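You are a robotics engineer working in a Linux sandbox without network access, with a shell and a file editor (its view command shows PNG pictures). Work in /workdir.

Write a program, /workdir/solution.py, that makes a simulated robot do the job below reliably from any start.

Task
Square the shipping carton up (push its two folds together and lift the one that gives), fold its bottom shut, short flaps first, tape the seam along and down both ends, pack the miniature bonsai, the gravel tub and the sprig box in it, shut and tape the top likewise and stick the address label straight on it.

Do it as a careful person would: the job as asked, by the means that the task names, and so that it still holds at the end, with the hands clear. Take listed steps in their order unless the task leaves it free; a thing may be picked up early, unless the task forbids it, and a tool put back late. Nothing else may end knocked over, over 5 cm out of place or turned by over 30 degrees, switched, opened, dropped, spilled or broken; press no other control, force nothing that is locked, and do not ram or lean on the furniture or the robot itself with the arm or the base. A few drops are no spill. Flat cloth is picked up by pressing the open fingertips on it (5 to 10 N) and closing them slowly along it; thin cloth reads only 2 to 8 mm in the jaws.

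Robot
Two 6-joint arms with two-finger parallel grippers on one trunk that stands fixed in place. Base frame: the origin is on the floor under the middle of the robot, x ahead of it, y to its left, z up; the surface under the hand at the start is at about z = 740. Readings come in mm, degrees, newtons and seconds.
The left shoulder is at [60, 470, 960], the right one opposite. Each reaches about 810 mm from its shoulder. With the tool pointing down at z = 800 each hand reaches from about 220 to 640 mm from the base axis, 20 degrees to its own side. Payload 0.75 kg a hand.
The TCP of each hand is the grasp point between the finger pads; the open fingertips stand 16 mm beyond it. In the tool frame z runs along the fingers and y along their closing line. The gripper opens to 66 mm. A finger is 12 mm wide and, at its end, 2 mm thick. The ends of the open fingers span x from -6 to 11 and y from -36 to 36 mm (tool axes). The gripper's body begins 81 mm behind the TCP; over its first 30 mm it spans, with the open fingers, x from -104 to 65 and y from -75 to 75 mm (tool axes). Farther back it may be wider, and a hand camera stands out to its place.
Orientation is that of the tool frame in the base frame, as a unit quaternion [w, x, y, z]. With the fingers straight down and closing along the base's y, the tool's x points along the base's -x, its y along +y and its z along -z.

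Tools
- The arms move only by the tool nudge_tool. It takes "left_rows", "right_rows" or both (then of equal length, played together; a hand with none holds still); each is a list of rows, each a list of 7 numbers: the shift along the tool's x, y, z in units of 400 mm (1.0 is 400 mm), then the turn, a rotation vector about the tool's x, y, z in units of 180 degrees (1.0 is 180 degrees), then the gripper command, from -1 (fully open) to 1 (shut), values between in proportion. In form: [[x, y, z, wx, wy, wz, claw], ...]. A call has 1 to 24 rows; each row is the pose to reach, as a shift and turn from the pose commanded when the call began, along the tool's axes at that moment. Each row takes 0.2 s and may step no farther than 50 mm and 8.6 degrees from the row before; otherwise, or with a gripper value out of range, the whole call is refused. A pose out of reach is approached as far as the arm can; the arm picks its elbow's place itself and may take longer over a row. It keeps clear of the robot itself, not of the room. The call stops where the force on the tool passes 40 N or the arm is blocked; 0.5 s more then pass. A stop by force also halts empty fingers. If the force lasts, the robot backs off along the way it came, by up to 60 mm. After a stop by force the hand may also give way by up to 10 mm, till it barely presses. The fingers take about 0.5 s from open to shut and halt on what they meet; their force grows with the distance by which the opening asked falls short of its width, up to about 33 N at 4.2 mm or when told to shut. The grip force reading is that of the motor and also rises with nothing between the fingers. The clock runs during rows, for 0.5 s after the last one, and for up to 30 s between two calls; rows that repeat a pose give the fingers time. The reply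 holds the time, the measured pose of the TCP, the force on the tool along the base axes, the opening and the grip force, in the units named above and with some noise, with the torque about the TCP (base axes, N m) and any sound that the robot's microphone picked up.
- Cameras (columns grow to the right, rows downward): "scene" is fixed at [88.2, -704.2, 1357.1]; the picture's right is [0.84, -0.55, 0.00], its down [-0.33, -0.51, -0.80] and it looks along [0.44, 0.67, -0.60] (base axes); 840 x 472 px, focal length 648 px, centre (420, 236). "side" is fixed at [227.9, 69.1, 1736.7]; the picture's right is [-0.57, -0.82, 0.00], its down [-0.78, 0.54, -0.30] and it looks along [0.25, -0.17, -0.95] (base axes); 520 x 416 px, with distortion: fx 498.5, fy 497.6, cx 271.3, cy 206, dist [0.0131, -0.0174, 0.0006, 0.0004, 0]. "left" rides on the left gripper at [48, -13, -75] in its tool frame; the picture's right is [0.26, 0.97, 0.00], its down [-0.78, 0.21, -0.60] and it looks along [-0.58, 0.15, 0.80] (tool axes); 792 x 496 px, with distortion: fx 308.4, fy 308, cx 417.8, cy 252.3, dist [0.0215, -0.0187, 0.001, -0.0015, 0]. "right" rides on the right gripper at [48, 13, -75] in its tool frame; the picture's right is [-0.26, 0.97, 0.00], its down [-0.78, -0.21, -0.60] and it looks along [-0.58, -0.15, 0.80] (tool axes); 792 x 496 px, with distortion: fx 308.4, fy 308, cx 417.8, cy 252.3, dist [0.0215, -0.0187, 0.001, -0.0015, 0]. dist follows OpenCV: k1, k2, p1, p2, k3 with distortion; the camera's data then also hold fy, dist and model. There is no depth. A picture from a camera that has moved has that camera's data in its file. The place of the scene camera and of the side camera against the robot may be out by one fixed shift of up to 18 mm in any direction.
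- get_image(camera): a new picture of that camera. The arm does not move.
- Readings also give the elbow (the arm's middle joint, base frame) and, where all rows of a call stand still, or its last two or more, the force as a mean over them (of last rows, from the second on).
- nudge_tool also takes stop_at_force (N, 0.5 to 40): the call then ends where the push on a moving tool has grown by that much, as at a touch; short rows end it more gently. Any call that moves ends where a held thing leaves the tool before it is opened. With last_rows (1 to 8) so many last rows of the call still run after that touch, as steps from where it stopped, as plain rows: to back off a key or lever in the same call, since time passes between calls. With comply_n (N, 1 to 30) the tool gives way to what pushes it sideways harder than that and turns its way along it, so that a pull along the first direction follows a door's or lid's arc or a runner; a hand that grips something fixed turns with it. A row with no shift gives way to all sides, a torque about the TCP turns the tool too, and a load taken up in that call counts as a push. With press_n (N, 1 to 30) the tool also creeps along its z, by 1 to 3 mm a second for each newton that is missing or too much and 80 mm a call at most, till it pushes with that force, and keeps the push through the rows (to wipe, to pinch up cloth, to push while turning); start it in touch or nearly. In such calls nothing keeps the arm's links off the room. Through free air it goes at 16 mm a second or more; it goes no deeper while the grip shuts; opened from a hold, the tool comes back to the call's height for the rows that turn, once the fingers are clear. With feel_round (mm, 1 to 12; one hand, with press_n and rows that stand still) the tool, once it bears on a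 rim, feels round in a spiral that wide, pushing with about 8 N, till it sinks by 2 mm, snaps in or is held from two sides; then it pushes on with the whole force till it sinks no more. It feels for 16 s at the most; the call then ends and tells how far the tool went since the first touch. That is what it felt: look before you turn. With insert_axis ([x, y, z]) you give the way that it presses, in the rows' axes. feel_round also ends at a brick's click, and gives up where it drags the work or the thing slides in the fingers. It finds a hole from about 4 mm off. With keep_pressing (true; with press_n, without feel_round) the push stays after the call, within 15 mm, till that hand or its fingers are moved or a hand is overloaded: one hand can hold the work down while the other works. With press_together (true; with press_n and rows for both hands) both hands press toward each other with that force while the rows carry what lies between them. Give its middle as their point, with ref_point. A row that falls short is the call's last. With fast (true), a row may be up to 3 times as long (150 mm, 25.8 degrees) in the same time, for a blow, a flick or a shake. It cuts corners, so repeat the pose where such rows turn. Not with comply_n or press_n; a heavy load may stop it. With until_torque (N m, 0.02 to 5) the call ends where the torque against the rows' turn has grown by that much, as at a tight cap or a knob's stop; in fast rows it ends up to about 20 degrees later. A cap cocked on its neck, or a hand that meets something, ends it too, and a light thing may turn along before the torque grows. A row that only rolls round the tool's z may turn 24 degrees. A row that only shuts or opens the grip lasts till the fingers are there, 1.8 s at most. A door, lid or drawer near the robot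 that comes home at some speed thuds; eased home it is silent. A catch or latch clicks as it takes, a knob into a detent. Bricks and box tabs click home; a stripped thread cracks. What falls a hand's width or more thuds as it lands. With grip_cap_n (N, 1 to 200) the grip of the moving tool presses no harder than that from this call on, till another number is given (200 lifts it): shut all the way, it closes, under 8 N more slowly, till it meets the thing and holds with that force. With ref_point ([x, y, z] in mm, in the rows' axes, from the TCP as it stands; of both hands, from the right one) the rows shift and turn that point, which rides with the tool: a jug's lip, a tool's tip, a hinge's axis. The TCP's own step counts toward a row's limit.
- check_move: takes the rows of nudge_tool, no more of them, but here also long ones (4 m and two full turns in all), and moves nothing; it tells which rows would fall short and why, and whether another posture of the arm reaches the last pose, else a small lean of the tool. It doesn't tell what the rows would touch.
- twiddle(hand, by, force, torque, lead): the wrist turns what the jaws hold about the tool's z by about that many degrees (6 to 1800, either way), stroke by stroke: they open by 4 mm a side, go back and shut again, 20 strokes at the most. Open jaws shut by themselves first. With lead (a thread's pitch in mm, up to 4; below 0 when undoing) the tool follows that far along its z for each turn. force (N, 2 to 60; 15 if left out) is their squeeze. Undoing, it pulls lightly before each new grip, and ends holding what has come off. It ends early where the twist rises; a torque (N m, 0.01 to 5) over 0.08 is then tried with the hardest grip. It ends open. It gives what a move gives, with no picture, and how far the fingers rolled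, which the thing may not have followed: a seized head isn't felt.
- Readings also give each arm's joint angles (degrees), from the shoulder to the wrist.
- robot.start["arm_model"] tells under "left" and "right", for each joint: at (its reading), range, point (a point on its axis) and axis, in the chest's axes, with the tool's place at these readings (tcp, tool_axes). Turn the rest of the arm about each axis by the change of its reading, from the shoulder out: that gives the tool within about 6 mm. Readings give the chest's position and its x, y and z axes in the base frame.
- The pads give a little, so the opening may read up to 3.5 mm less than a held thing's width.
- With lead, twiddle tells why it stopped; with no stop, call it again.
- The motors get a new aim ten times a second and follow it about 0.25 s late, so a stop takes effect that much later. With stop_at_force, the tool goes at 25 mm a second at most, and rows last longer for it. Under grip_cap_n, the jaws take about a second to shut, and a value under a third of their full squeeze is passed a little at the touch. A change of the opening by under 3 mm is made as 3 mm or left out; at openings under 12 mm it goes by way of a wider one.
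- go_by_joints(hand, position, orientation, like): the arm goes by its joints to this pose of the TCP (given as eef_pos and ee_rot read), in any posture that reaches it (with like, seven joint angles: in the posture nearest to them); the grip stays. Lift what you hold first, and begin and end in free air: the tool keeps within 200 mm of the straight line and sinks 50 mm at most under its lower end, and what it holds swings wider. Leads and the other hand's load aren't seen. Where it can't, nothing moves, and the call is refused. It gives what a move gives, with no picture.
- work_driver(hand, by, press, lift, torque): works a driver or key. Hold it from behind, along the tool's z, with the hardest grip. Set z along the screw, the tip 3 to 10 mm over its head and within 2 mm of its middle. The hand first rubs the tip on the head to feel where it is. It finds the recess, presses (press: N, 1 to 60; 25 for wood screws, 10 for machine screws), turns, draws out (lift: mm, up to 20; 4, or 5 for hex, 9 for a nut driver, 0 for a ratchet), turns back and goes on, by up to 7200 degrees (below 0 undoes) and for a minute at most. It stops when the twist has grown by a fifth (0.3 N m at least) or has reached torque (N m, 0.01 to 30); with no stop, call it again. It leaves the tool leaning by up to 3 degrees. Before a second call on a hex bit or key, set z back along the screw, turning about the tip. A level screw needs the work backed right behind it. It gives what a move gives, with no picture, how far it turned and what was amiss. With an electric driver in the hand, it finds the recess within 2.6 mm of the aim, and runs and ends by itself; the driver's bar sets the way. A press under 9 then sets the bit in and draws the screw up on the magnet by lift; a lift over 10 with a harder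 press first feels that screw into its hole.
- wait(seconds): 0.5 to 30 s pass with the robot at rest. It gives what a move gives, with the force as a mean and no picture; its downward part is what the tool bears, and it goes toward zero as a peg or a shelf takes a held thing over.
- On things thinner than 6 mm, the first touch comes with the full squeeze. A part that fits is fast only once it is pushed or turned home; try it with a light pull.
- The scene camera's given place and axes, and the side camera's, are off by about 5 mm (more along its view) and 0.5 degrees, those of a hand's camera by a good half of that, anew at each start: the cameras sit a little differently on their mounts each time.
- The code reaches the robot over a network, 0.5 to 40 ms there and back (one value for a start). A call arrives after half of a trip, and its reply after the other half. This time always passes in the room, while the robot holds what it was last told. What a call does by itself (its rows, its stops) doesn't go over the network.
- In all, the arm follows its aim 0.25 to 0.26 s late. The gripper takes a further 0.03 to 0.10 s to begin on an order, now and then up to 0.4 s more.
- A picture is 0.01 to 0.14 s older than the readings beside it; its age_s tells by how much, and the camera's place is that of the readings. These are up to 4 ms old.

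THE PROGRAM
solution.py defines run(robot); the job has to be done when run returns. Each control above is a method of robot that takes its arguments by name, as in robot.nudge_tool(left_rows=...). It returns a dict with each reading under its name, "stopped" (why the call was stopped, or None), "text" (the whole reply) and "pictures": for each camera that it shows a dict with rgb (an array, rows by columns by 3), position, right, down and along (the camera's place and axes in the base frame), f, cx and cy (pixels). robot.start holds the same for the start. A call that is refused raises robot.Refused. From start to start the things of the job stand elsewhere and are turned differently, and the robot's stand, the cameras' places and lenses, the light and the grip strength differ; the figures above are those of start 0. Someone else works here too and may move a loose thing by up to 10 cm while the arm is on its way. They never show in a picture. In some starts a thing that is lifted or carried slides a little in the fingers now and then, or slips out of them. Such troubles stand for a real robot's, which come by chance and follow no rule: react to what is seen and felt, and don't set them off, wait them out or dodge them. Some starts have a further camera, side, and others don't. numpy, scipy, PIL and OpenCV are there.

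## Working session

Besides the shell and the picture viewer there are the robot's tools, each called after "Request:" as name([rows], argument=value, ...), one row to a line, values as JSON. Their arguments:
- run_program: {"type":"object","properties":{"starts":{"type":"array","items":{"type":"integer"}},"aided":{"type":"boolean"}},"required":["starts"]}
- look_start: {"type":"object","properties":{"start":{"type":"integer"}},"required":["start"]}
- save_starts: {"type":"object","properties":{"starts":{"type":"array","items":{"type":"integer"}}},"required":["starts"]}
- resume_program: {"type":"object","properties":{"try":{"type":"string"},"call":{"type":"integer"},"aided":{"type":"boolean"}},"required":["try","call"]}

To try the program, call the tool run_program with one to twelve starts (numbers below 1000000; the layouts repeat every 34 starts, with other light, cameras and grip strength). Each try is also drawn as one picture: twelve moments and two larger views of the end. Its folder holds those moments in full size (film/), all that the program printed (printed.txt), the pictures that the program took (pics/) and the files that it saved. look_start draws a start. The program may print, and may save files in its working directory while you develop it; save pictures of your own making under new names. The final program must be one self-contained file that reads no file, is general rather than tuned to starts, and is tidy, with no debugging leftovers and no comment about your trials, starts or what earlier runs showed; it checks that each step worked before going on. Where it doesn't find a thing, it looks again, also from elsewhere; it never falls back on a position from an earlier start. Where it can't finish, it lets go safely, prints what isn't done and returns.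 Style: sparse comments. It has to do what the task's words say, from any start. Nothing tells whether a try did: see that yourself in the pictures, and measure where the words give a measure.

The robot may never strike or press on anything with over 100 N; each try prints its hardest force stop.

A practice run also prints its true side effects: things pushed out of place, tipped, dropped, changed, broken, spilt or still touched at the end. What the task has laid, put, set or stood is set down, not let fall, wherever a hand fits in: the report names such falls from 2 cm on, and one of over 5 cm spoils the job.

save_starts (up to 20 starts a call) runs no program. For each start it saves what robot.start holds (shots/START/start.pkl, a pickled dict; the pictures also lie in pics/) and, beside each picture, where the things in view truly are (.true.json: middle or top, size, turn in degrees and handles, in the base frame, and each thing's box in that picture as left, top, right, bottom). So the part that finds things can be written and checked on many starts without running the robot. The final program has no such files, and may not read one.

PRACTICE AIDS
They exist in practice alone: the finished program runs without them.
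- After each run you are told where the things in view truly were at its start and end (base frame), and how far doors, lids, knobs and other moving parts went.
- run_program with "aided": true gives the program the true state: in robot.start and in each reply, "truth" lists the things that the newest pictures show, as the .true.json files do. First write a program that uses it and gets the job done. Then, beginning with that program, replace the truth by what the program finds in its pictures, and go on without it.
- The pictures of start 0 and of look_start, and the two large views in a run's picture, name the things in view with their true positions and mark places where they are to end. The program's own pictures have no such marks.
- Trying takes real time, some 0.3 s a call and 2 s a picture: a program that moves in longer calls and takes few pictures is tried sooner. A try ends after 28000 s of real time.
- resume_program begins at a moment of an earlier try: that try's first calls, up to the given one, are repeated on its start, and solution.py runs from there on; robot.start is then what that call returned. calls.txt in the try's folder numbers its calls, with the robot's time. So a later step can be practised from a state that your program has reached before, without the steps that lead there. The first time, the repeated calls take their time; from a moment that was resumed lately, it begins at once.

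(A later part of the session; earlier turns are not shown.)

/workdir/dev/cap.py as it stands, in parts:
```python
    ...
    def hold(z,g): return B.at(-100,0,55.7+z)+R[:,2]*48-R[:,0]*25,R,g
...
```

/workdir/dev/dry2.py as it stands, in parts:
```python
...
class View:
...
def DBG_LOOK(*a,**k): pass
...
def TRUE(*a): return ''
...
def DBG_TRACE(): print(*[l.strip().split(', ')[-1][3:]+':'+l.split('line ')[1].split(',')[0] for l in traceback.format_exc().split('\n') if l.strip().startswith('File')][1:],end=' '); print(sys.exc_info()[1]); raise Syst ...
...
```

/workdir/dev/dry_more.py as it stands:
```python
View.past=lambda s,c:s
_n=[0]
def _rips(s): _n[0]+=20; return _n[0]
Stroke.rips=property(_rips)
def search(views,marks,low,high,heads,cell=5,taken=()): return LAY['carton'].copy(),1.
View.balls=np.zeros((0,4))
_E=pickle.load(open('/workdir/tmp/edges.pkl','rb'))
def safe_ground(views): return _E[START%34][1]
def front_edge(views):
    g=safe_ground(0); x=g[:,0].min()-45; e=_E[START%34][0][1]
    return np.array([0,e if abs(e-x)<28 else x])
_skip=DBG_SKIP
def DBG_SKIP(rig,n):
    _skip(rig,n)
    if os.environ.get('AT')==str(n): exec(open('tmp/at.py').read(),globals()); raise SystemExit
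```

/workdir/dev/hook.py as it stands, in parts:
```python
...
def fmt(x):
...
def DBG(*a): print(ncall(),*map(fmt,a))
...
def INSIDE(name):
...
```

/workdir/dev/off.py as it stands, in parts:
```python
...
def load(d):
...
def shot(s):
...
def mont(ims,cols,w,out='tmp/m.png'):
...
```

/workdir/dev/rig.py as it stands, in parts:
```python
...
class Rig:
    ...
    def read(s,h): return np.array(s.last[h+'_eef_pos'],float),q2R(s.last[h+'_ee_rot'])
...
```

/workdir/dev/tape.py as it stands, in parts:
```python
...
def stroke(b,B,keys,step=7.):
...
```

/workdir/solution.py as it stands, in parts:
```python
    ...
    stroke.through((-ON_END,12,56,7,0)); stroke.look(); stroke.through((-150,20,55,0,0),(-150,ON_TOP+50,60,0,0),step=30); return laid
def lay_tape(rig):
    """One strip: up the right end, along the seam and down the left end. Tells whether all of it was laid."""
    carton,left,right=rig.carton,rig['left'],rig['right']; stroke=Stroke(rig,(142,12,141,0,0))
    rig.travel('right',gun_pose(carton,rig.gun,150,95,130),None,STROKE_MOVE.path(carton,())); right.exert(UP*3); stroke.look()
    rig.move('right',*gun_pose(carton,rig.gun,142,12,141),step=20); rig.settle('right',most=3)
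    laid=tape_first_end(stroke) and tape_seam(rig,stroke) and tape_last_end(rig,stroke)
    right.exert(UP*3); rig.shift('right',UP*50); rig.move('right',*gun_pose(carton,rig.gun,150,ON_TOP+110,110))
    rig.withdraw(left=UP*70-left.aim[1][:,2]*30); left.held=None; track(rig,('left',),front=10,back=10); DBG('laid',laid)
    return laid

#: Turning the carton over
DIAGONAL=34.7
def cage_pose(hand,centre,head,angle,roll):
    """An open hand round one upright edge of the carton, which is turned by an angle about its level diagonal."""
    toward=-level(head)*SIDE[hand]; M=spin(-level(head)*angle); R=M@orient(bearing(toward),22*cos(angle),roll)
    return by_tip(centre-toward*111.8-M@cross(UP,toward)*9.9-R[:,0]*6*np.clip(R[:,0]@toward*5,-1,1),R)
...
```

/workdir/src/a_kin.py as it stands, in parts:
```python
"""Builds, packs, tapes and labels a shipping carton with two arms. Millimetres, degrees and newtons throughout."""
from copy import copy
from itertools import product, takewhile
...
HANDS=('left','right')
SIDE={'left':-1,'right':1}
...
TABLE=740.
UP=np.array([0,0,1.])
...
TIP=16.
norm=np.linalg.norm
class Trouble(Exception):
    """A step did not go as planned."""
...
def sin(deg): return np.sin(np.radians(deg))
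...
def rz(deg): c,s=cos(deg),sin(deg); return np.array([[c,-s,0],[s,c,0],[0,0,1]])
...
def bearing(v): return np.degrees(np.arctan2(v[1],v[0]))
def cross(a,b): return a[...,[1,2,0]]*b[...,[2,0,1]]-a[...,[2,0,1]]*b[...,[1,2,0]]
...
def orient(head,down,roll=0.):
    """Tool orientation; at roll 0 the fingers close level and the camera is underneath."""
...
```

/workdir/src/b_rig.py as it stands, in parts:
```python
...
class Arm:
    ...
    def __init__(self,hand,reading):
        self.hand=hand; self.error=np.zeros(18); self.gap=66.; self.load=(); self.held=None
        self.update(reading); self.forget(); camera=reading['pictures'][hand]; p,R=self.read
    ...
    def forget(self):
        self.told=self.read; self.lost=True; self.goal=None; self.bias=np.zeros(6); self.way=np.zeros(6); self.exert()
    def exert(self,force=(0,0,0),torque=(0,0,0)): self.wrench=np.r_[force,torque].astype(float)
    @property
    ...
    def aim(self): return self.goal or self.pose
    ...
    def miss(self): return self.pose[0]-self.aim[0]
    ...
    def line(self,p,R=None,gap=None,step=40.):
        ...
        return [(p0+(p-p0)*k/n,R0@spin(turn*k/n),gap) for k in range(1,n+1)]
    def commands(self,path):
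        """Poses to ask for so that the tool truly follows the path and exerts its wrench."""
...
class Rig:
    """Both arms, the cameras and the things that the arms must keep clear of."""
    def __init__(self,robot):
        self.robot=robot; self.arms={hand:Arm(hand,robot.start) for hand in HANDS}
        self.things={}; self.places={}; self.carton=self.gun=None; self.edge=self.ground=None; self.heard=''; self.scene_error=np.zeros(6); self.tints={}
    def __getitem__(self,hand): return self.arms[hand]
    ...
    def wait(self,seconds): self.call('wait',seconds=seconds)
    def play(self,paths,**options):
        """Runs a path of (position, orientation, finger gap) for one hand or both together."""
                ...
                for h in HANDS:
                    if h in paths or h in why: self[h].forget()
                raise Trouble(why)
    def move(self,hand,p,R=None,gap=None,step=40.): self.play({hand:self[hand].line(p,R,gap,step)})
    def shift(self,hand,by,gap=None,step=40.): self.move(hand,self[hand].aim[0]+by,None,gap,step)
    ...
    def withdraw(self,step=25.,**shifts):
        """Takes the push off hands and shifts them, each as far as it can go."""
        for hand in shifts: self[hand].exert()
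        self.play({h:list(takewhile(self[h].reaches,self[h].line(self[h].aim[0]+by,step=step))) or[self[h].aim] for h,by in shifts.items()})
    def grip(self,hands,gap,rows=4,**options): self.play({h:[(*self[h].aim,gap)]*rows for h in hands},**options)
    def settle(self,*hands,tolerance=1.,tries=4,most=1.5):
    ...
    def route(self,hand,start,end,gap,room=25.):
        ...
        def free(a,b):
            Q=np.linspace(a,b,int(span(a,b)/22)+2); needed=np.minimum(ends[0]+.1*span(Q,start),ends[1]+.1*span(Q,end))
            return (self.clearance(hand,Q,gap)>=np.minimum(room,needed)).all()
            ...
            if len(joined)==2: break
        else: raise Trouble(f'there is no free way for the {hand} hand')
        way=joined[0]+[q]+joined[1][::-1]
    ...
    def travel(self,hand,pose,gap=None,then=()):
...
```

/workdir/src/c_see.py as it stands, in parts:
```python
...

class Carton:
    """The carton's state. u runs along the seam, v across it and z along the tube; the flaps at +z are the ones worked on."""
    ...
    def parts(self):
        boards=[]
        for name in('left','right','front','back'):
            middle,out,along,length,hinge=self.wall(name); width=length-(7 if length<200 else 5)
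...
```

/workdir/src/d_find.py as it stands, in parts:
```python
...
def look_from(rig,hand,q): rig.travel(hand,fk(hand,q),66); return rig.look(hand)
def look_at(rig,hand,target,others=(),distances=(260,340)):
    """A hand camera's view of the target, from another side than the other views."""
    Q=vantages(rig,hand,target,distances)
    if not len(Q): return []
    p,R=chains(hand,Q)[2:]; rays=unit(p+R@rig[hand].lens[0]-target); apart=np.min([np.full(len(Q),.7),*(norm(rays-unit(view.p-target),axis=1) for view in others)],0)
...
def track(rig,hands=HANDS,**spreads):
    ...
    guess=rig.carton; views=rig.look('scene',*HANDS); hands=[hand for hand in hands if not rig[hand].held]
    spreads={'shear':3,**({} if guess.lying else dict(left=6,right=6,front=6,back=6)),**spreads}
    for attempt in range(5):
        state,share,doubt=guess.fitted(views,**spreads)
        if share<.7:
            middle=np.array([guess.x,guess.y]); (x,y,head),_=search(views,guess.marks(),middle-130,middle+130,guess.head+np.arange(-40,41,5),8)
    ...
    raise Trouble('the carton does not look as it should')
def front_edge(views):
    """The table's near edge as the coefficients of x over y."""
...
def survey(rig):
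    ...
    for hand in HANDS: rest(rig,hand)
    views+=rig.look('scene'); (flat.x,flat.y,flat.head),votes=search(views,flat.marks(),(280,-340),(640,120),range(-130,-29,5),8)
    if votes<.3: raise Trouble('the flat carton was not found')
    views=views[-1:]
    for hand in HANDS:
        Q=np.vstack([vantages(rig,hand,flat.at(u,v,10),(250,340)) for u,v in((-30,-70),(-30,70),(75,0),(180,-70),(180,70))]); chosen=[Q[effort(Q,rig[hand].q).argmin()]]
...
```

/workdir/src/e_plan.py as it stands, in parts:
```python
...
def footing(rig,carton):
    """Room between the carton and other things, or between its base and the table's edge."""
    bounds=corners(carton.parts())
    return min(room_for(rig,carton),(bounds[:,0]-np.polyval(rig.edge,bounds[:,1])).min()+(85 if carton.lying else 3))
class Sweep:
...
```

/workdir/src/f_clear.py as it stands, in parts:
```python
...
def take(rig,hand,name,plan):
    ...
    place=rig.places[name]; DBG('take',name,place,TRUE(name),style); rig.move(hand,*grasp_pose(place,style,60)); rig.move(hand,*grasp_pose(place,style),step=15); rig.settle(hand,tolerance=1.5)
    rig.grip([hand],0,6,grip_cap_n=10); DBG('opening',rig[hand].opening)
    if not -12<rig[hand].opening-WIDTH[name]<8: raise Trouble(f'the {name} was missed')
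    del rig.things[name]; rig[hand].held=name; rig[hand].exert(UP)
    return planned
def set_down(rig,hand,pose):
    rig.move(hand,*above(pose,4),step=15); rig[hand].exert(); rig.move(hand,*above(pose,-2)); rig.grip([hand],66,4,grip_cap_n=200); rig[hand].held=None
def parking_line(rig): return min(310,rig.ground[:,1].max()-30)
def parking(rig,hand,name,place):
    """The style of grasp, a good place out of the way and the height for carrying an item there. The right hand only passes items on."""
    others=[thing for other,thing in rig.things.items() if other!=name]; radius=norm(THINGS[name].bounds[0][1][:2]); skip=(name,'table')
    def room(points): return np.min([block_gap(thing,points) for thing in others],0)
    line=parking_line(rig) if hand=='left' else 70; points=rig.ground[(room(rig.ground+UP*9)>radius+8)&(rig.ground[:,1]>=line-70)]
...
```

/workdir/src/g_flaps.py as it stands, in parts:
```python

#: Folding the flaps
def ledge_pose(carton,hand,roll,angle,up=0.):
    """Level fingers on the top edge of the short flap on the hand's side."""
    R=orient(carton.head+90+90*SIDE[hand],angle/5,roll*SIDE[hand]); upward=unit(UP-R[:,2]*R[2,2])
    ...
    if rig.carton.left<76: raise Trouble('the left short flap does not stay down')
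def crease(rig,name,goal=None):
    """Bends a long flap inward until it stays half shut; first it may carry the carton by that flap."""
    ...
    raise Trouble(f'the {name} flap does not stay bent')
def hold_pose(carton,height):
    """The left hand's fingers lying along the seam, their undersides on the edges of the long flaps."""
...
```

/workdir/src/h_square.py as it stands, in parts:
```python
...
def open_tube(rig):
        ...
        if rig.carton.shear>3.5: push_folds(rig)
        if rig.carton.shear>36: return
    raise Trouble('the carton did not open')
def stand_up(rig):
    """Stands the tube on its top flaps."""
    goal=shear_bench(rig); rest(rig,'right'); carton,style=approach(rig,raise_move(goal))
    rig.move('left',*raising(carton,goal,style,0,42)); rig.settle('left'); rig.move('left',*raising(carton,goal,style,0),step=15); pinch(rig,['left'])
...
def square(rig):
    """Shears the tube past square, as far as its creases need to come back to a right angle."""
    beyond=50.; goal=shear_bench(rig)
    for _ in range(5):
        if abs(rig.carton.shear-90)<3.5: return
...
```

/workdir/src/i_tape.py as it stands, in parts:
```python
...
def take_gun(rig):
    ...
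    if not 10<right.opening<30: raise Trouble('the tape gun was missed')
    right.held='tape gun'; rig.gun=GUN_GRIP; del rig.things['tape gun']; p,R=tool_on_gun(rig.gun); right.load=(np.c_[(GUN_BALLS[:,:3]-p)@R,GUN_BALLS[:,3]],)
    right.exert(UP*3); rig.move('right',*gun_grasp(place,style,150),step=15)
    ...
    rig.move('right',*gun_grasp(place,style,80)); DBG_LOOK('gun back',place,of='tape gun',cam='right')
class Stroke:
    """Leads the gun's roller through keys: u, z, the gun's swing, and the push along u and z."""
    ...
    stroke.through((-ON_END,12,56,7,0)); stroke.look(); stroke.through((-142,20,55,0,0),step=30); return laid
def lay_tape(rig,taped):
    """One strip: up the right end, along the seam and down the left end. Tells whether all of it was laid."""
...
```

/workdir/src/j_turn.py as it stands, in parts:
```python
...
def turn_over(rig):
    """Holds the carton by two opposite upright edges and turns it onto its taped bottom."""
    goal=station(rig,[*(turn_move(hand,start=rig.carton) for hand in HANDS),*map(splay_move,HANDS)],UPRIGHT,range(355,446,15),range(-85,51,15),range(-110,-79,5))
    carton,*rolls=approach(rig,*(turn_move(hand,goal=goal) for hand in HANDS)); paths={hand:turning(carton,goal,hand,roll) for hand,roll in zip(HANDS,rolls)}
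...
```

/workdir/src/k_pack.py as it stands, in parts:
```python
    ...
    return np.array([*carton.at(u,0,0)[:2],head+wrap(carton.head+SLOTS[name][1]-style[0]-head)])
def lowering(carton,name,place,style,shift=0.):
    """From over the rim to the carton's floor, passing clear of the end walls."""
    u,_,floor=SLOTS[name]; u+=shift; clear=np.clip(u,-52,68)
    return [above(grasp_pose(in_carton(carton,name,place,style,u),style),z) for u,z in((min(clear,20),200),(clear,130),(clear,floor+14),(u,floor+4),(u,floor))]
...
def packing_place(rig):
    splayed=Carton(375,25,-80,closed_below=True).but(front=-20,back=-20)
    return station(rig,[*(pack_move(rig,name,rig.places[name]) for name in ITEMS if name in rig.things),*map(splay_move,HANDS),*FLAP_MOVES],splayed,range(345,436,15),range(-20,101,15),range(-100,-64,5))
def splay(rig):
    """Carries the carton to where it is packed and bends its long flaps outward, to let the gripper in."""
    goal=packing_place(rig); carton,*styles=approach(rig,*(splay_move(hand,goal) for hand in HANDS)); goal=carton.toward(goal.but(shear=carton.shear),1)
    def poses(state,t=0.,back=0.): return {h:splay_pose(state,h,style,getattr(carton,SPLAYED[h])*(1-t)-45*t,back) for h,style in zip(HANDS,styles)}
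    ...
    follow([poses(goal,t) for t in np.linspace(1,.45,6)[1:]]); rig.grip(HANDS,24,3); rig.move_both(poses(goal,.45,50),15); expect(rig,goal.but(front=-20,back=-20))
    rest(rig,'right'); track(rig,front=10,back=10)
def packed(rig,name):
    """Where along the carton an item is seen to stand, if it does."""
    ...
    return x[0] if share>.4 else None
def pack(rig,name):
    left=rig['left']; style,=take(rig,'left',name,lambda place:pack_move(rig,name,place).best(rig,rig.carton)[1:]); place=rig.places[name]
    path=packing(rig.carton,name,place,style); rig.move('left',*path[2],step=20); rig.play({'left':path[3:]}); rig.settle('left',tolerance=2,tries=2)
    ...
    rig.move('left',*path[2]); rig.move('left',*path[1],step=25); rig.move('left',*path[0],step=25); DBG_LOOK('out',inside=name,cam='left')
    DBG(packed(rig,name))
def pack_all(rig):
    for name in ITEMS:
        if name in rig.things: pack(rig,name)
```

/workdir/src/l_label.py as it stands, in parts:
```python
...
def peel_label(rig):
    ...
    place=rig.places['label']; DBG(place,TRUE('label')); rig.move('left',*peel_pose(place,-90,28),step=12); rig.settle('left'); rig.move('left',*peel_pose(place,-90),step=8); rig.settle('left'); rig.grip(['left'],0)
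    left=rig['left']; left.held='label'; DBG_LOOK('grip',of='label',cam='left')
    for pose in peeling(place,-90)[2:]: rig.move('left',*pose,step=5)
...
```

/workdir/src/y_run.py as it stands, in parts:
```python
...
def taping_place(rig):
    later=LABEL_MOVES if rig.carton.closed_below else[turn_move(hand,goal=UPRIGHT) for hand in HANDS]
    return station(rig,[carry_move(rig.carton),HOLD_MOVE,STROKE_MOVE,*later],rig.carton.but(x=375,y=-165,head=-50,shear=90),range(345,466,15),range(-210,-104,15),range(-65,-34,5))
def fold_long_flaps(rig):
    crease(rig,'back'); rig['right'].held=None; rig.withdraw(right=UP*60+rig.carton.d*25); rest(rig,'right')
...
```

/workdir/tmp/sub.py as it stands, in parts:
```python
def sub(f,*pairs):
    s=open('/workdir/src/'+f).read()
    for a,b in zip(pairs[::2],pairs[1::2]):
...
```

View /workdir/tmp/m.png

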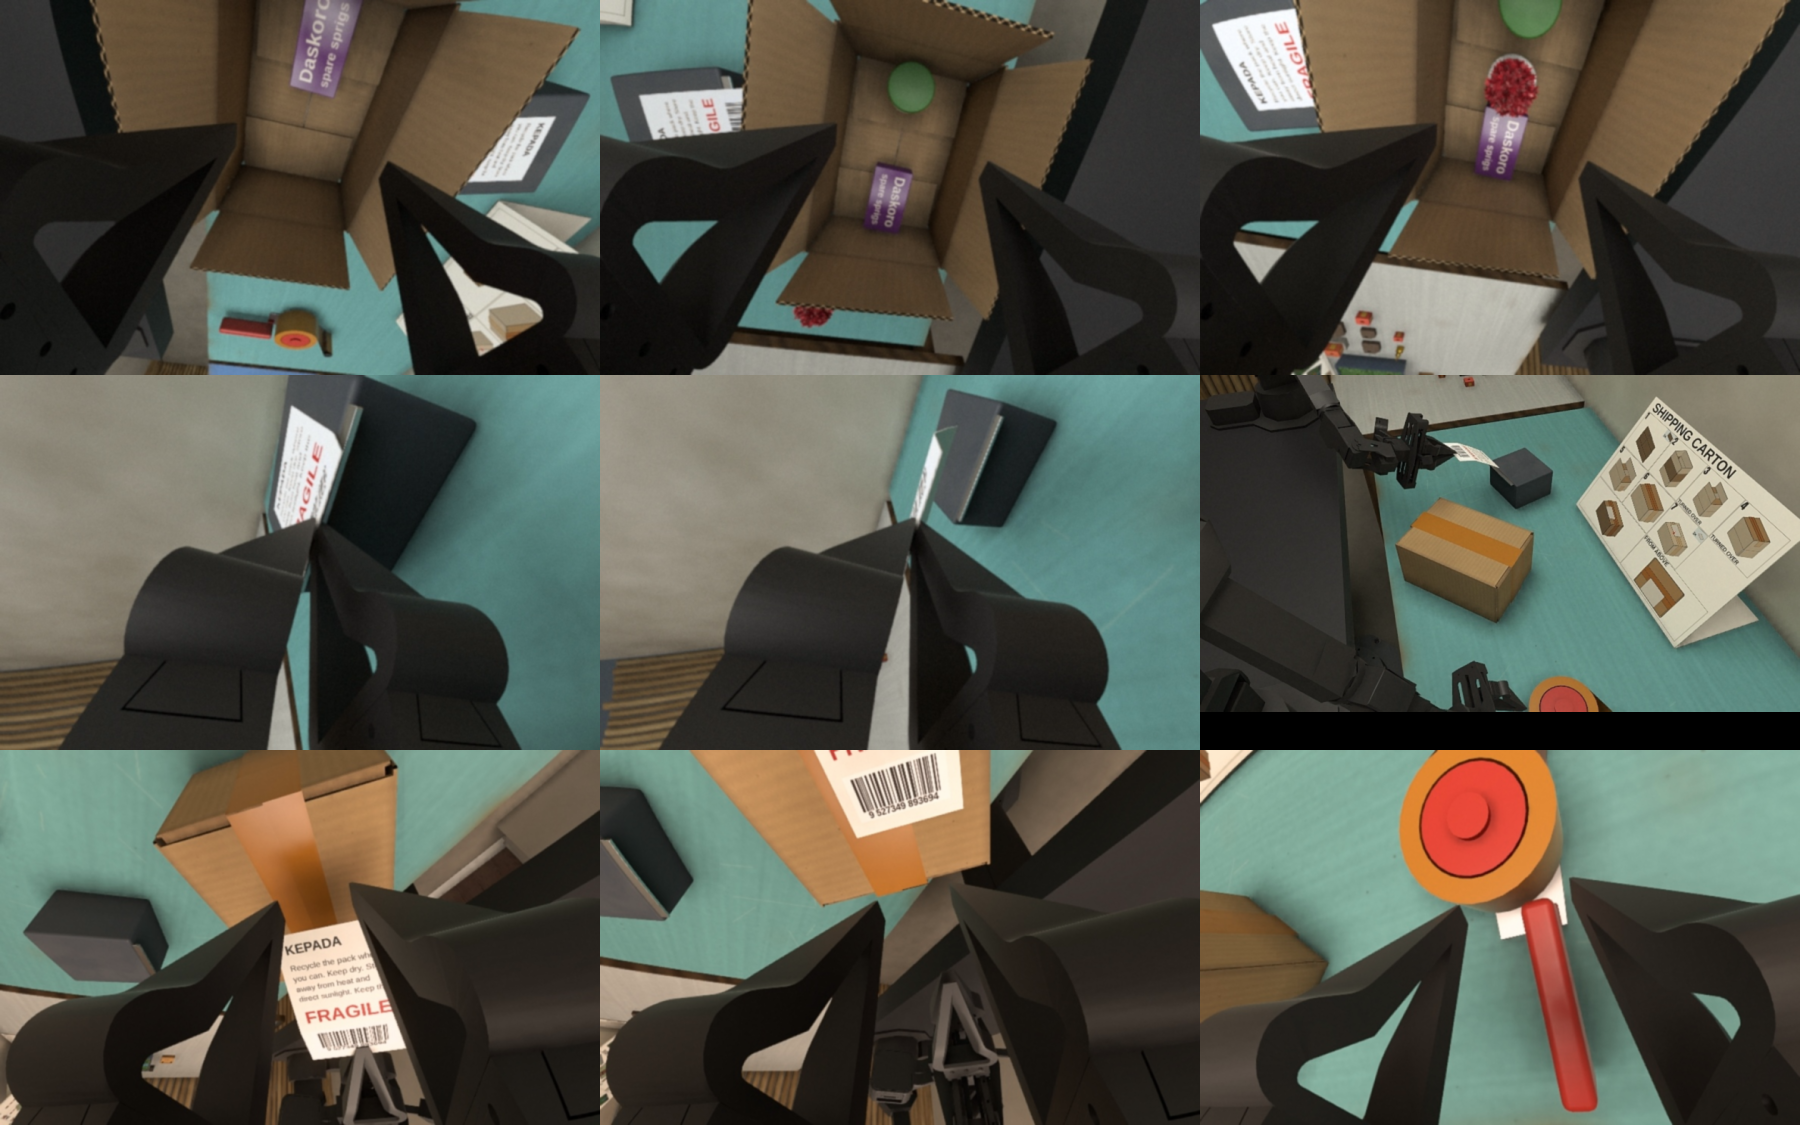

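```bash
cd /workdir && python3 - <<'E'
import pickle,glob
L=pickle.load(open(glob.glob('runs/090_start2*')[0]+'/log.pkl','rb'))
for n,kw,r in L[-4:]: print(n,{k:(len(v) if k.endswith('rows') else v) for k,v in kw.items()},r.get('stopped'),r.get('right_opening'),r.get('right_eef_pos'),r.get('right_grasp_force'))
print(L[-1][2]['text'][:700])
import collections
c=collections.Counter()
for f in glob.glob('runs/*/log.pkl'):
    try: L=pickle.load(open(f,'rb'))
    except Exception: continue
    for n,kw,r in L:
        if isinstance(r,dict):
            if r.get('stopped'): c['S '+''.join(ch for ch in r['stopped'] if not ch.isdigit())[:150]]+=1
            if r.get('heard'): c['H '+' '.join(sorted(set(str(r['heard']).replace(',',' ').split())))]+=1
for k,v in c.most_common(): print(v,k)
E
python3 tmp/hist.py 090_start2 bonsai | tail
```

```text
nudge_tool {'right_rows': 1} None 65.9 [561.2, 50.1, 765.0] 0.0
nudge_tool {'right_rows': 6, 'grip_cap_n': 10} None 51.8 [561.7, 49.5, 765.1] 8.7
nudge_tool {'right_rows': 1} None 51.8 [562.5, 52.3, 787.1] 9.0
nudge_tool {'right_rows': 7} stopped in row 6 (right hand): the held thing left the tool; the commanded pose is now the measured one 47.9 [501.6, 64.0, 790.6] 8.2
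t: 140.3
left_eef_pos: [325.0, 311.0, 835.9]
left_ee_rot: [-0.013, -0.434, 0.901, 0.002]
left_force: [0.8, -1.4, 0.4]
left_torque: [0.04, 0.05, 0.05]
left_opening: 65.9
left_grasp_force: 0.1
left_joint angles: [30.3, 8.1, 0.0, 127.1, 1.5, 45.8, 80.7]
left_elbow: [146.9, 419.0, 1248.8]
right_eef_pos: [501.6, 64.0, 790.6]
right_ee_rot: [0.346, -0.538, 0.742, 0.203]
right_force: [-0.1, -0.9, 1.8]
right_torque: [0.0, -0.1, 0.01]
right_opening: 47.9
right_grasp_force: 8.2
right_joint angles: [46.3, 58.7, 0.0, 58.8, 41.6, 22.2, -58.9]
right_elbow: [259.0, -262.1, 1064.9]
right joints allow a turn about the tool's z of: [230.0, -110.0]
chest position: [-0.1, 0.0, 960.0]
chest axes: [[1.0, 0.0, 0.00
197 H rip
16 H snap
10 S stopped in row  (right hand): the force on the tool passed its limit at  N (the readings are from after the stop); the commanded pose is now the measu
7 S stopped in row  (left hand): the force on the tool passed its limit at  N (the readings are from after the stop); the commanded pose is now the measur
7 H rip snap
6 S stopped in row  (right hand): the arm was blocked; the commanded pose is now the measured one
3 S stopped in row  (right hand): the held thing left the tool; the commanded pose is now the measured one
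2 S stopped in row  (left hand): the arm was blocked; the commanded pose is now the measured one
1 S stopped in row  (right hand): the arm was blocked (hand on something outside); the commanded pose is now the measured one
1 S stopped in row  (left hand): the arm was blocked (hand on something outside); the commanded pose is now the measured one
0 560,51,783 y41 t0 | 94 561,53,805 y40 t1 | 95 502,63,783 y58 t1 | 
```

```bash
cd /workdir && cat > tmp/ed.py <<'E'
import sys; sys.path.insert(0,'/workdir/tmp'); from sub import sub
def between(f,a,b,new):
    s=open('/workdir/src/'+f).read(); i=s.index(a); j=s.index(b,i) if b else len(s); open('/workdir/src/'+f,'w').write(s[:i]+new+s[j:])
sub('a_kin.py','from copy import copy','from contextlib import suppress\nfrom copy import copy')
sub('b_rig.py',
"self.gap=66.; self.load=(); self.held=None","self.gap=66.; self.hold(None)",
"    def exert(self,","    def hold(self,name,*load): self.held,self.load=name,load\n    def exert(self,",
"self.carton=self.gun=None; self.edge=self.ground=None;","self.packed=[]; self.carton=self.gun=self.gun_home=None; self.label_laid=False; self.edge=self.ground=None;",
"""                    if h in paths or h in why: self[h].forget()
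""","""                    if h in paths or h in why: self[h].forget()
                    if h in why and 'left the tool' in why: self.lose(h)
""",
"    def move(self,hand,p,","""    def lose(self,hand):
        \"\"\"Notes that a thing has slipped out of a hand, and about where.\"\"\"
        arm=self[hand]
        if arm.held in self.places and arm.held not in self.things: self.places[arm.held]=np.r_[arm.pose[0][:2],self.places[arm.held][2]]
        arm.hold(None); arm.gap=66.
    def move(self,hand,p,""",
"""        self.play({h:list(takewhile(self[h].reaches,self[h].line(self[h].aim[0]+by,step=step))) or[self[h].aim] for h,by in shifts.items()})
    def grip(self,hands,gap,rows=4,**options): self.play({h:[(*self[h].aim,gap)]*rows for h in hands},**options)""",
"""        self.play({h:self[h].toward(self[h].aim[0]+by,step=step) for h,by in shifts.items()})
    def grip(self,hands,gap,rows=4,force=200): self.play({h:[(*self[h].aim,gap)]*rows for h in hands},grip_cap_n=force)""",
"    def commands(self,path):","""    def toward(self,p,R=None,step=40.): return list(takewhile(self.reaches,self.line(p,R,step=step))) or[self.aim]
    def commands(self,path):""",
"        else: raise Trouble(f'there is no free way for the {hand} hand')","""        else:
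            if room>8: return self.route(hand,start,end,gap,room-20)
            raise Trouble(f'there is no free way for the {hand} hand')""",
"needed=np.minimum(ends[0]+.1*span(Q,start),ends[1]+.1*span(Q,end))","needed=np.minimum(ends[0]+room/250*span(Q,start),ends[1]+room/250*span(Q,end))")
sub('d_find.py',
"def look_at(rig,hand,target,others=(),distances=(260,340)):","def look_at(rig,hand,target,others=(),distances=(260,340),downs=(85,68,50)):",
"Q=vantages(rig,hand,target,distances)\n","Q=vantages(rig,hand,target,distances,downs)\n",
"def front_edge(views):",'''def review(rig):
    """Finds out afresh in what state the carton is, trying each that a failed step may have left."""
    last=rig.carton; views=rig.look('scene'); middle=np.array([last.x,last.y]); bodies=[last]
    for hand in HANDS: views+=look_at(rig,hand,rig.things['carton'][0],views,(330,420))
    if last.closed_below: pass
    elif last.front>70: bodies.append(Carton(last.x,last.y,last.head-25,closed_below=True))
    elif last.left<10: bodies+=[Carton(last.x,last.y,last.head,*state) for state in((3,True),(22,True),(45,True),(45,False),(75,False),(110,False))]
    def fitted(guess): return guess.fitted(views,shear=8,**({} if guess.lying else dict.fromkeys(FLAPS,10)))[:2]
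    def sought(guess):
        (x,y,head),_=search(views,guess.marks(),middle-200,middle+200,guess.head+np.arange(-45,46,5),8)
        return fitted(guess.but(x=x,y=y,head=head))
    def better(best,others): return max([best,*others],key=lambda result:result[1]+.03*(result is best))
    best=better(fitted(last),map(sought,bodies))
    for name in FLAPS[::-1]*(not best[0].lying): best=better(best,[fitted(best[0].but(**{name:angle})) for angle in(-15,15,45,85)])
    DBG('review',best[0],best[1]*100,TRUE())
    if best[1]>.5: expect(rig,best[0])
    track(rig)
def front_edge(views):''',
"**({} if guess.lying else dict(left=6,right=6,front=6,back=6))","**({} if guess.lying else dict.fromkeys(FLAPS,6))",
"""    views+=rig.look('scene'); (flat.x,flat.y,flat.head),votes=search(views,flat.marks(),(280,-340),(640,120),range(-130,-29,5),8)
    if votes<.3: raise Trouble('the flat carton was not found')
    views=views[-1:]
""","""    views+=rig.look('scene'); scene=views[-1]
    for hand in HANDS[::-1]:
        views+=look_at(rig,hand,spot((430,-30-100*SIDE[hand])),distances=(400,460))
        (flat.x,flat.y,flat.head),votes=search(views,flat.marks(),(280,-340),(640,120),range(-130,-29,5),8); rest(rig,hand)
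        if votes>.5: break
    if votes<.3: raise Trouble('the flat carton was not found')
    views=[scene]
""")
sub('c_see.py',"class Carton:","FLAPS=('left','right','front','back')\nclass Carton:","for name in('left','right','front','back'):","for name in FLAPS:")
sub('f_clear.py',
"rig.grip([hand],0,6,grip_cap_n=10)","rig.grip([hand],0,6,10)",
"<8: raise Trouble(f'the {name} was missed')","<8: rig.grip([hand],66); raise Trouble(f'the {name} was missed')",
"rig[hand].held=name; rig[hand].exert(UP)","rig[hand].hold(name,(0,0,25,45)); rig[hand].exert(UP); rig[hand].taken_at=rig[hand].aim",
"rig.move(hand,*above(pose,-2)); rig.grip([hand],66,4,grip_cap_n=200); rig[hand].held=None",
"""rig.move(hand,*above(pose,-2))
    if rig[hand].miss[2]>12: raise Trouble(f'the {rig[hand].held} does not go down')
    rig.grip([hand],66); rig[hand].hold(None)
def put_back(rig,hand):
    name,pose=rig[hand].held,rig[hand].taken_at
    rig.travel(hand,above(pose,110),None,[pose]); set_down(rig,hand,pose); note(rig,name,rig.places[name]); rig.withdraw(**{hand:-pose[1][:,2]*70})""")
sub('b_rig.py',"self.gap=66.; self.hold(None)","self.gap=66.; self.hold(None); self.taken_at=None")
between('g_flaps.py','def crease(rig','def hold_pose','''def pinch_flap(rig,name,goal=None):
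    """Pinches the end of a long flap and, given a goal, carries the carton there. Returns the hand's roll."""
    goal=goal and goal.but(shear=rig.carton.shear); carton,roll=approach(rig,crease_move(name,goal)); angle=getattr(carton,name)
    rig.move('left',*crease_pose(carton,name,roll,angle,50)); rig.settle('left'); rig.move('left',*crease_pose(carton,name,roll,angle),step=15); rig.settle('left'); pinch(rig,['left'])
    if goal:
        rig.play({'left':[crease_pose(carton.toward(goal,t),name,roll,angle) for t in np.linspace(0,1,int(apart(carton,goal)/18)+2)[1:]]})
        expect(rig,carton.toward(goal,1)); rig.settle('left')
    return roll
def free_flap(rig,name,roll,angle):
    rig.grip(['left'],24); rig['left'].hold(None); rig.move('left',*crease_pose(rig.carton,name,roll,angle,65),step=15)
    expect(rig,rig.carton.but(**{name:angle})); return getattr(track(rig,('left',),**{name:15}),name)
def within_reach(rig,moves,place):
    """Carries the open carton to its place if it has come to stand where the moves cannot be made."""
    if min(move.best(rig,rig.carton)[0] for move in moves)>-3 or rig.carton.front>70: return
    goal=place(rig); name=max(('front','back'),key=lambda name:crease_move(name,goal).best(rig,rig.carton)[0])
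    if apart(goal,rig.carton)>25: free_flap(rig,name,pinch_flap(rig,name,goal),getattr(rig.carton,name))
def crease(rig,name,goal=None):
    """Bends a long flap inward until it stays half shut; first it may carry the carton by that flap."""
    for attempt in range(3):
        roll=pinch_flap(rig,name,None if attempt else goal); carton,left=rig.carton,rig['left']; angles=np.linspace(getattr(carton,name),70+4*attempt,4)
        def arc(start,end): return {'left':[crease_pose(carton,name,roll,a) for a in np.linspace(start,end,7)[1:]]}
        for start,end in zip(angles,angles[1:]): left.exert(-UP*8,cross(carton.wall(name)[1],UP)*(.6-.46*sin(end))); rig.play(arc(start,end))
        DBG_LOOK('creased'); rig.wait(15); left.exert(); rig.play(arc(end,40))
        if free_flap(rig,name,roll,40)>BENT: return
    raise Trouble(f'the {name} flap does not stay bent')
''')
sub('g_flaps.py',"#: Folding the flaps\n","#: Folding the flaps\nBENT=31.\n")
sub('h_square.py',"""    for attempt in range(5):
        if rig.carton.shear<25:""","""    for attempt in range(5):
        if rig.carton.shear>36: return
        if rig.carton.shear<25:""",
"""        if rig.carton.shear>36: return
    raise Trouble('the carton did not open')""","""    if rig.carton.shear<=36: raise Trouble('the carton did not open')""",
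"""    goal=shear_bench(rig); rest(rig,'right');""","""    if not rig.carton.lying: return
    open_tube(rig); goal=shear_bench(rig); rest(rig,'right');""",
"""    beyond=50.; goal=shear_bench(rig)
""","""    stand_up(rig); beyond=50.; goal=shear_bench(rig); within_reach(rig,map(shear_move,HANDS),shear_bench)
""")
between('i_tape.py','    right.held=\'tape gun\'','class Stroke','''    p,R=tool_on_gun(GUN_GRIP); right.hold('tape gun',np.c_[(GUN_BALLS[:,:3]-p)@R,GUN_BALLS[:,3]]); rig.gun=GUN_GRIP; del rig.things['tape gun']
    if rig.gun_home is None: rig.gun_home=place
    right.exert(UP*3); rig.move('right',*gun_grasp(place,style,150),step=15)
def put_gun(rig):
    """Lays the tape gun down where it was taken from, unless it lies there."""
    right=rig['right']; place=rig.gun_home
    if place is None: return
    if not right.held: take_gun(rig)
    style=gun_style(rig,place); rig.travel('right',gun_grasp(place,style,150),None,[gun_grasp(place,style)]); right.exert(UP*3); rig.move('right',*gun_grasp(place,style,30),step=15); rig.settle('right')
    right.exert(); rig.move('right',*gun_grasp(place,style,-2),step=8); rig.grip(['right'],46); right.hold(None); note(rig,'tape gun',place); rig.move('right',*gun_grasp(place,style,80))
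    if not locate(rig,rig.look('right','scene'),'tape gun',place): find(rig,'tape gun',('right',))
    off=rig.places['tape gun']-place; DBG('gun back',off,TRUE('tape gun'))
    if norm(off[:2])>28 or abs(off[2])>15: raise Trouble('the tape gun is not back in its place')
    rig.gun_home=None
''')
between('i_tape.py','def lay_tape',None,'''def lay_tape(rig):
    """One strip: up the right end, along the seam and down the left end."""
    carton,left,right=rig.carton,rig['left'],rig['right']; stroke=Stroke(rig,(142,12,141,0,0))
    rig.travel('right',gun_pose(carton,rig.gun,150,95,130),None,STROKE_MOVE.path(carton,())); right.exert(UP*3); stroke.look()
    rig.move('right',*gun_pose(carton,rig.gun,142,12,141),step=20); rig.settle('right',most=3)
    try:
        if not(tape_first_end(stroke) and tape_seam(rig,stroke) and tape_last_end(rig,stroke)): raise Trouble('the tape did not take')
    finally:
        u,_,swing=stroke.key[:3]
        if right.held:
            right.exert(UP*3)
            for key in((u+8*np.sign(u),ON_TOP+50,max(swing,60)),(150,ON_TOP+110,110)): rig.play({'right':right.toward(*gun_pose(carton,rig.gun,*key))})
        rig.withdraw(left=UP*70-left.aim[1][:,2]*30); left.hold(None)
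    track(rig,('left',),front=10,back=10)
''')
sub('j_turn.py',"""    goal=station(rig,[*(turn_move(hand,start=rig.carton) for hand in HANDS),*map(splay_move,HANDS)],UPRIGHT,range(355,446,15),range(-85,51,15),range(-110,-79,5))""",
"""    if rig.carton.closed_below: return
    later=packing_place(rig); goal=station(rig,[*(turn_move(hand,start=rig.carton) for hand in HANDS),*(splay_move(hand,later) for hand in HANDS)],UPRIGHT,range(340,446,15),range(-100,51,15),range(-110,-79,5))""")
sub('k_pack.py',"def lowering(carton,name,place,style,shift=0.):","def lowering(carton,name,place,style):","u+=shift; ","",
"""    goal=packing_place(rig); carton,*styles""","""    goal=packing_place(rig); within_reach(rig,[splay_move(hand,goal) for hand in HANDS],packing_place); carton,*styles""",
"rest(rig,'right'); track(rig,front=10,back=10)","rest(rig,'right'); carton=track(rig,front=10,back=10)\n    if max(carton.front,carton.back)>-10: raise Trouble('the long flaps do not stay out')")
between('k_pack.py','def packed(','def pack(rig','''def is_packed(rig,name):
    """Whether the item's colour is seen inside the carton."""
    carton=rig.carton; points=np.array([[carton.at(u,v,-20) for u in range(-100,101,5)] for v in range(-65,66,5)])
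    def seen(views): return any((view.past(carton).votes(THINGS[name].marks[0][0],points)[0]>0).sum()>25 for view in views)
    return seen(rig.look('left')) or seen(look_at(rig,'left',carton.mid,distances=(330,400),downs=(88,78)))
''')
sub('k_pack.py',"    DBG(packed(rig,name))","    if not is_packed(rig,name): raise Trouble(f'the {name} is not in the carton')\n    rig.packed.append(name)",
"    left=rig['left']; style,=take(","    within_reach(rig,[pack_move(rig,name,rig.places[name])],packing_place); style,=take(",
"if name in rig.things: pack(rig,name)","if name not in rig.packed: pack(rig,name)")
between('l_label.py',"    left=rig['left']; left.held='label'",None,'''    rig['left'].hold('label',(0,0,50,45),(0,20,90,45)); DBG_LOOK('grip',of='label',cam='left')
    for pose in peeling(place,-90)[2:]: rig.move('left',*pose,step=5)
    DBG_LOOK('peeled',of='label',cam='left')
def holds_label(rig):
    """Whether the label is seen to hang from the left hand's fingers."""
    p,R=rig['left'].pose; way=orient(bearing(R[:,2]),35)[:,2]
    points=np.array([[p+R[:,2]*TIP+way*ahead+R[:,0]*across for ahead in range(15,76,5)] for across in range(-28,29,4)])
    votes,known=np.sum([view.votes('white',points) for view in rig.look('right','scene')],(0,2,3)); DBG('hanging',votes,known)
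    return votes>-.4*known
def dab(rig,roll,u):
    carton,right=rig.carton,rig['right']; right.exert(); rig.move('right',*dab_pose(carton,roll,u,14)); rig.settle('right',tolerance=2,tries=1)
    right.exert(-UP*5); rig.move('right',*dab_pose(carton,roll,u),step=5)
def stick_label(rig):
    """Lays the label on the carton with the left hand and presses it on with the right."""
    left=rig['left']
    if rig.label_laid: _,other=approach(rig,LABEL_MOVES[1])
    else:
        if not left.held: peel_label(rig)
        carton,roll,other=approach(rig,*LABEL_MOVES); DBG_LOOK('over',inside='label',cam='right')
        if not holds_label(rig): left.hold(None); raise Trouble('the label is not in the hand')
        rig.move('left',*lay_pose(carton,roll,68)); rig.settle('left')
        for height in(50,35,20,6): rig.move('left',*lay_pose(carton,roll,height),step=4); rig.settle('left',tries=1)
        dab(rig,other,46); rig.label_laid=True; left.hold(None); rig.withdraw(right=UP*14); dab(rig,other,5)
        rig.move('left',*lay_pose(carton,roll,9),12); rig.grip(['left'],12); rig.move('left',*lay_pose(carton,roll,9,60),step=5); rig.move('left',*lay_pose(carton,roll,80,110))
    for u in(-25,-48): rig.withdraw(right=UP*14); dab(rig,other,u)
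    rig.withdraw(right=UP*90); check_label(rig)
def check_label(rig):
    carton=rig.carton; views=look_at(rig,'right',carton.at(0,LABEL_V,carton.TOP),distances=(240,300)); carton=track(rig)
    def label(x): return placed([('white',brick((-58,-38.3,0),(58,38.3,.5)))],carton.at(x[0],x[1],carton.TOP),rz(carton.head+x[2]))
    (u,v,askew),share,_=fit(views+rig.look('scene'),label,(0,LABEL_V,0),(20,20,10),(40,20,10,5,4)); DBG('label',u,v,askew,share*100,INSIDE('label'))
    if share<.5 or abs(askew)>8: raise Trouble('the label is not seen to lie straight on the carton')
''')
between('y_run.py',"def fold_long_flaps",None,'''def fold_flaps(rig):
    """Folds the short flaps in, then the long ones, and brings the carton to where it is taped."""
    if rig.carton.back<BENT:
        if not rig.carton.closed_below and abs(rig.carton.shear-90)>8: square(rig)
        within_reach(rig,FLAP_MOVES,packing_place if rig.carton.closed_below else shear_bench); fold_short_flaps(rig); crease(rig,'back')
        rig['right'].hold(None); rig.withdraw(right=UP*60+rig.carton.d*25); rest(rig,'right'); expect(rig,rig.carton.but(right=85)); track(rig,right=15,back=10)
    if rig.carton.front<BENT: crease(rig,'front',taping_place(rig))
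def tape(rig):
    fold_flaps(rig); within_reach(rig,(HOLD_MOVE,STROKE_MOVE),taping_place); hold_shut(rig); take_gun(rig); lay_tape(rig)
def finish(rig):
    for hand in HANDS: rest(rig,hand)
def let_go(rig):
    """Frees the hands from the carton, draws them clear and puts back what they hold."""
    top=max(origin[2]+(centres+halves)[:,2].max() for name,(origin,_,centres,halves) in rig.things.items() if name!='leaflet')
    for hand,arm in rig.arms.items():
        arm.exert(); arm.goal=None
        if arm.held=='carton': arm.hold(None)
    for hand in HANDS:
        with suppress(Trouble): rig[hand].held or rig.grip([hand],max(rig[hand].gap,46))
    for shift in(lambda arm:UP*12-arm.pose[1][:,2]*45*(not arm.held),lambda arm:UP*np.clip(top+70-arm.pose[0][2],0,250)):
        for hand,arm in rig.arms.items():
            with suppress(Trouble): rig.withdraw(**{hand:shift(arm)})
    for hand,arm in rig.arms.items():
        with suppress(Trouble):
            if arm.held in ITEMS: put_back(rig,hand)
            if arm.held=='tape gun': put_gun(rig)
            rest(rig,hand)
def recover(rig):
    """After a failed step: clears the hands, then looks at the carton and for whatever has slipped out."""
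    let_go(rig)
    if rig.carton is None: return
    review(rig)
    for name in THINGS:
        if name in rig.things or name in rig.packed or name in(arm.held for arm in rig.arms.values()): continue
        if name in ITEMS and rig.carton.closed_below and is_packed(rig,name): rig.packed.append(name)
        else: find(rig,name)
STEPS=(('find the things',survey),('make room for the carton',make_room),('open the carton',open_tube),('stand it up',stand_up),('square it',square),
 ('fold the bottom flaps',fold_flaps),('tape the bottom',tape),('put the tape gun back',put_gun),('turn the carton over',turn_over),('spread the top flaps',splay),('pack the items',pack_all),
 ('fold the top flaps',fold_flaps),('tape the top',tape),('put the tape gun back again',put_gun),('stick the label on',stick_label),('move the hands clear',finish))
ATTEMPTS=5
def run(robot):
    rig=Rig(robot)
    for number,(name,step) in enumerate(STEPS):
        if DBG_SKIP(rig,number): continue
        for attempt in range(ATTEMPTS):
            try:
                if attempt: recover(rig)
                step(rig); break
            except Exception as trouble: print(f'Trouble in the step "{name}": {trouble}'); DBG_TRACE()
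        else:
            let_go(rig); print('Not done:',', '.join(name for name,_ in STEPS[number:-1])); return
    print('The carton is packed, taped and labelled.')
''')
E
python3 tmp/ed.py && grep -n "held=\|\.load=" src/*.py | cut -c1-60 | head -30
```

```text
src/b_rig.py:21:    def hold(self,name,*load): self.held,sel
src/g_flaps.py:31:    for hand in hands: rig[hand].held='car
src/g_flaps.py:55:        DBG_LOOK('over'); rig.wait(15+7*at
src/g_flaps.py:97:    rig.move('left',*hold_pose(carton,75))
src/h_square.py:85:    expect(rig,goal.but(shear=carton.shea
src/h_square.py:96:        for hand in HANDS: rig[hand].held
src/j_turn.py:29:        for hand in HANDS: rig[hand].exert(
src/j_turn.py:31:    for hand in HANDS: rig[hand].exert(); r
src/k_pack.py:40:    for hand in HANDS: rig[hand].exert(); r
src/y_run.py:22:        if arm.held=='carton': arm.hold(None
src/y_run.py:31:            if arm.held=='tape gun': put_gun
```

```bash
cd /workdir && python3 - <<'E'
import sys; sys.path.insert(0,'/workdir/tmp'); from sub import sub
sub('y_run.py',"            let_go(rig); print('Not done:'","            with suppress(Exception): let_go(rig)\n            print('Not done:'")
E
(python3 -u dev/dry2.py 27 1 > tmp/d1.txt 2>&1 &) ; timeout 500 python3 -u dev/dry2.py 31 8 14 > tmp/d2.txt 2>&1; cat tmp/d1.txt tmp/d2.txt | cut -c1-200; ./bd
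```

```text
27: Trouble in the step "stick the label on": name 'INSIDE' is not defined
stick_label:46 check_label:50 name 'INSIDE' is not defined
1: Trouble in the step "stick the label on": name 'INSIDE' is not defined
stick_label:46 check_label:50 name 'INSIDE' is not defined
31: Trouble in the step "spread the top flaps": the left hand cannot reach [512. 145. 954.]
splay:33 approach:51 go:46 travel:165 the left hand cannot reach [512. 145. 954.]
8: Trouble in the step "stick the label on": name 'INSIDE' is not defined
stick_label:46 check_label:50 name 'INSIDE' is not defined
14: Trouble in the step "stick the label on": name 'INSIDE' is not defined
stick_label:46 check_label:50 name 'INSIDE' is not defined
```

```bash
cd /workdir && echo 'INSIDE=TRUE' >> dev/dry_more.py; cat > tmp/at.py <<'E'
rig=RIG; print(fmt(rig.carton),fmt(rig.places),rig.edge); later=packing_place(rig); print(fmt(later),footing(rig,later),[m.best(rig,later)[0] for m in [*(pack_move(rig,name,rig.places[name]) for name in ITEMS if name in rig.things),*map(splay_move,HANDS),*FLAP_MOVES]])
for head in(-90,-80,-70):
  for x in(420,435,450):
    print(head,x,*['%d:%s'%(y,'/'.join('%.0f'%v for v in[footing(rig,c),*(m.best(rig,c)[0] for m in[*map(splay_move,HANDS)])])) for y in(10,40,70,100) for c in[UPRIGHT.but(x=x,y=y,head=head,front=-20,back=-20)]])
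E
AT=9 python3 -u dev/dry2.py 31; python3 - <<'E'
import sys; sys.path.insert(0,'/workdir/dev'); from off import *
st=shot(31)
class R: start=st
rig=Rig(R); ims=[]
for c in('scene','left'):
    v=View(rig,c,st['pictures'][c]); im=np.clip(v.rgb,0,255).astype(np.uint8)[...,::-1].copy()
    for x,col in((310,(0,0,255)),(342,(0,255,255))):
        for u in v.pixels(np.array([[x,y,740.] for y in range(-400,400,20)])): cv2.circle(im,(int(u[0]),int(u[1])),2,col,-1)
    ims.append(im)
mont(ims,2,600)
E
```

```text
31: <430,5,-95.0 s90.0B 0,0,0,0> leaflet=840,-202,-100 tape gun=590,-520,-8 label=673,162,-81 sprig box=440,310,-130 gravel tub=390,420,0 bonsai=550,310,0 [  0. 342.]
<435,100,-90.0 s90.0B 0,0,-20,-20> -8.490599022123888 [10.0, 10.0, 10.0, np.float64(-6.867046996930355), np.float64(9.220814713118681), 10.0, 10.0, 10.0, 10.0, 10.0, 10.0]
-90 420 10:-23/-99/10 40:-23/-99/8 70:-23/-3/7 100:-23/3/10
-90 435 10:-8/-99/10 40:-8/-99/9 70:-8/-99/7 100:-8/-7/9
-90 450 10:7/-99/10 40:7/-99/10 70:7/-99/8 100:7/-99/9
-80 420 10:-41/10/10 40:-41/10/10 70:-41/10/10 100:-41/10/10
-80 435 10:-26/6/10 40:-26/10/10 70:-26/10/10 100:-26/10/10
-80 450 10:-11/-4/10 40:-11/4/10 70:-11/10/10 100:-11/10/10
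-70 420 10:-54/10/10 40:-54/10/10 70:-54/10/10 100:-54/10/10
-70 435 10:-39/10/10 40:-39/10/10 70:-39/10/10 100:-39/10/10
-70 450 10:-24/10/10 40:-24/10/10 70:-24/10/10 100:-24/10/10
```

View /workdir/tmp/m.png

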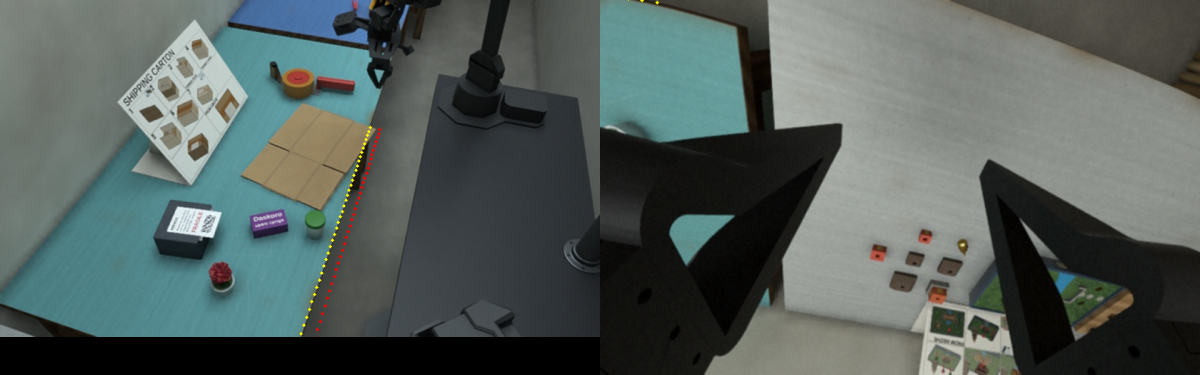

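```bash
cd /workdir && python3 - <<'E'
import sys; sys.path.insert(0,'/workdir/tmp'); from sub import sub
sub('e_plan.py',"""    bounds=corners(carton.parts())
    return min(room_for(rig,carton),(bounds[:,0]-np.polyval(rig.edge,bounds[:,1])).min()+(85 if carton.lying else 3))""",
"""    base=corners(carton.parts()); base=base[base[:,2]<TABLE+20]; overhang=85 if carton.lying else 30 if carton.closed_below else 12
    return min(room_for(rig,carton),(base[:,0]-np.polyval(rig.edge,base[:,1])).min()+overhang)""")
sub('k_pack.py',"range(345,436,15)","range(345,466,15)")
E
(python3 -u dev/dry2.py 27 16 > tmp/d1.txt 2>&1 &) ; timeout 500 python3 -u dev/dry2.py 31 8 10 > tmp/d2.txt 2>&1; cat tmp/d1.txt tmp/d2.txt | cut -c1-200; ./bd
```

```text
27: The carton is packed, taped and labelled.
ok 663 calls 215 pics 955 s, cpu 26
16: The carton is packed, taped and labelled.
ok 659 calls 219 pics 948 s, cpu 28
31: The carton is packed, taped and labelled.
ok 623 calls 213 pics 919 s, cpu 31
8: The carton is packed, taped and labelled.
ok 659 calls 219 pics 949 s, cpu 27
10: The carton is packed, taped and labelled.
ok 665 calls 225 pics 957 s, cpu 47
```

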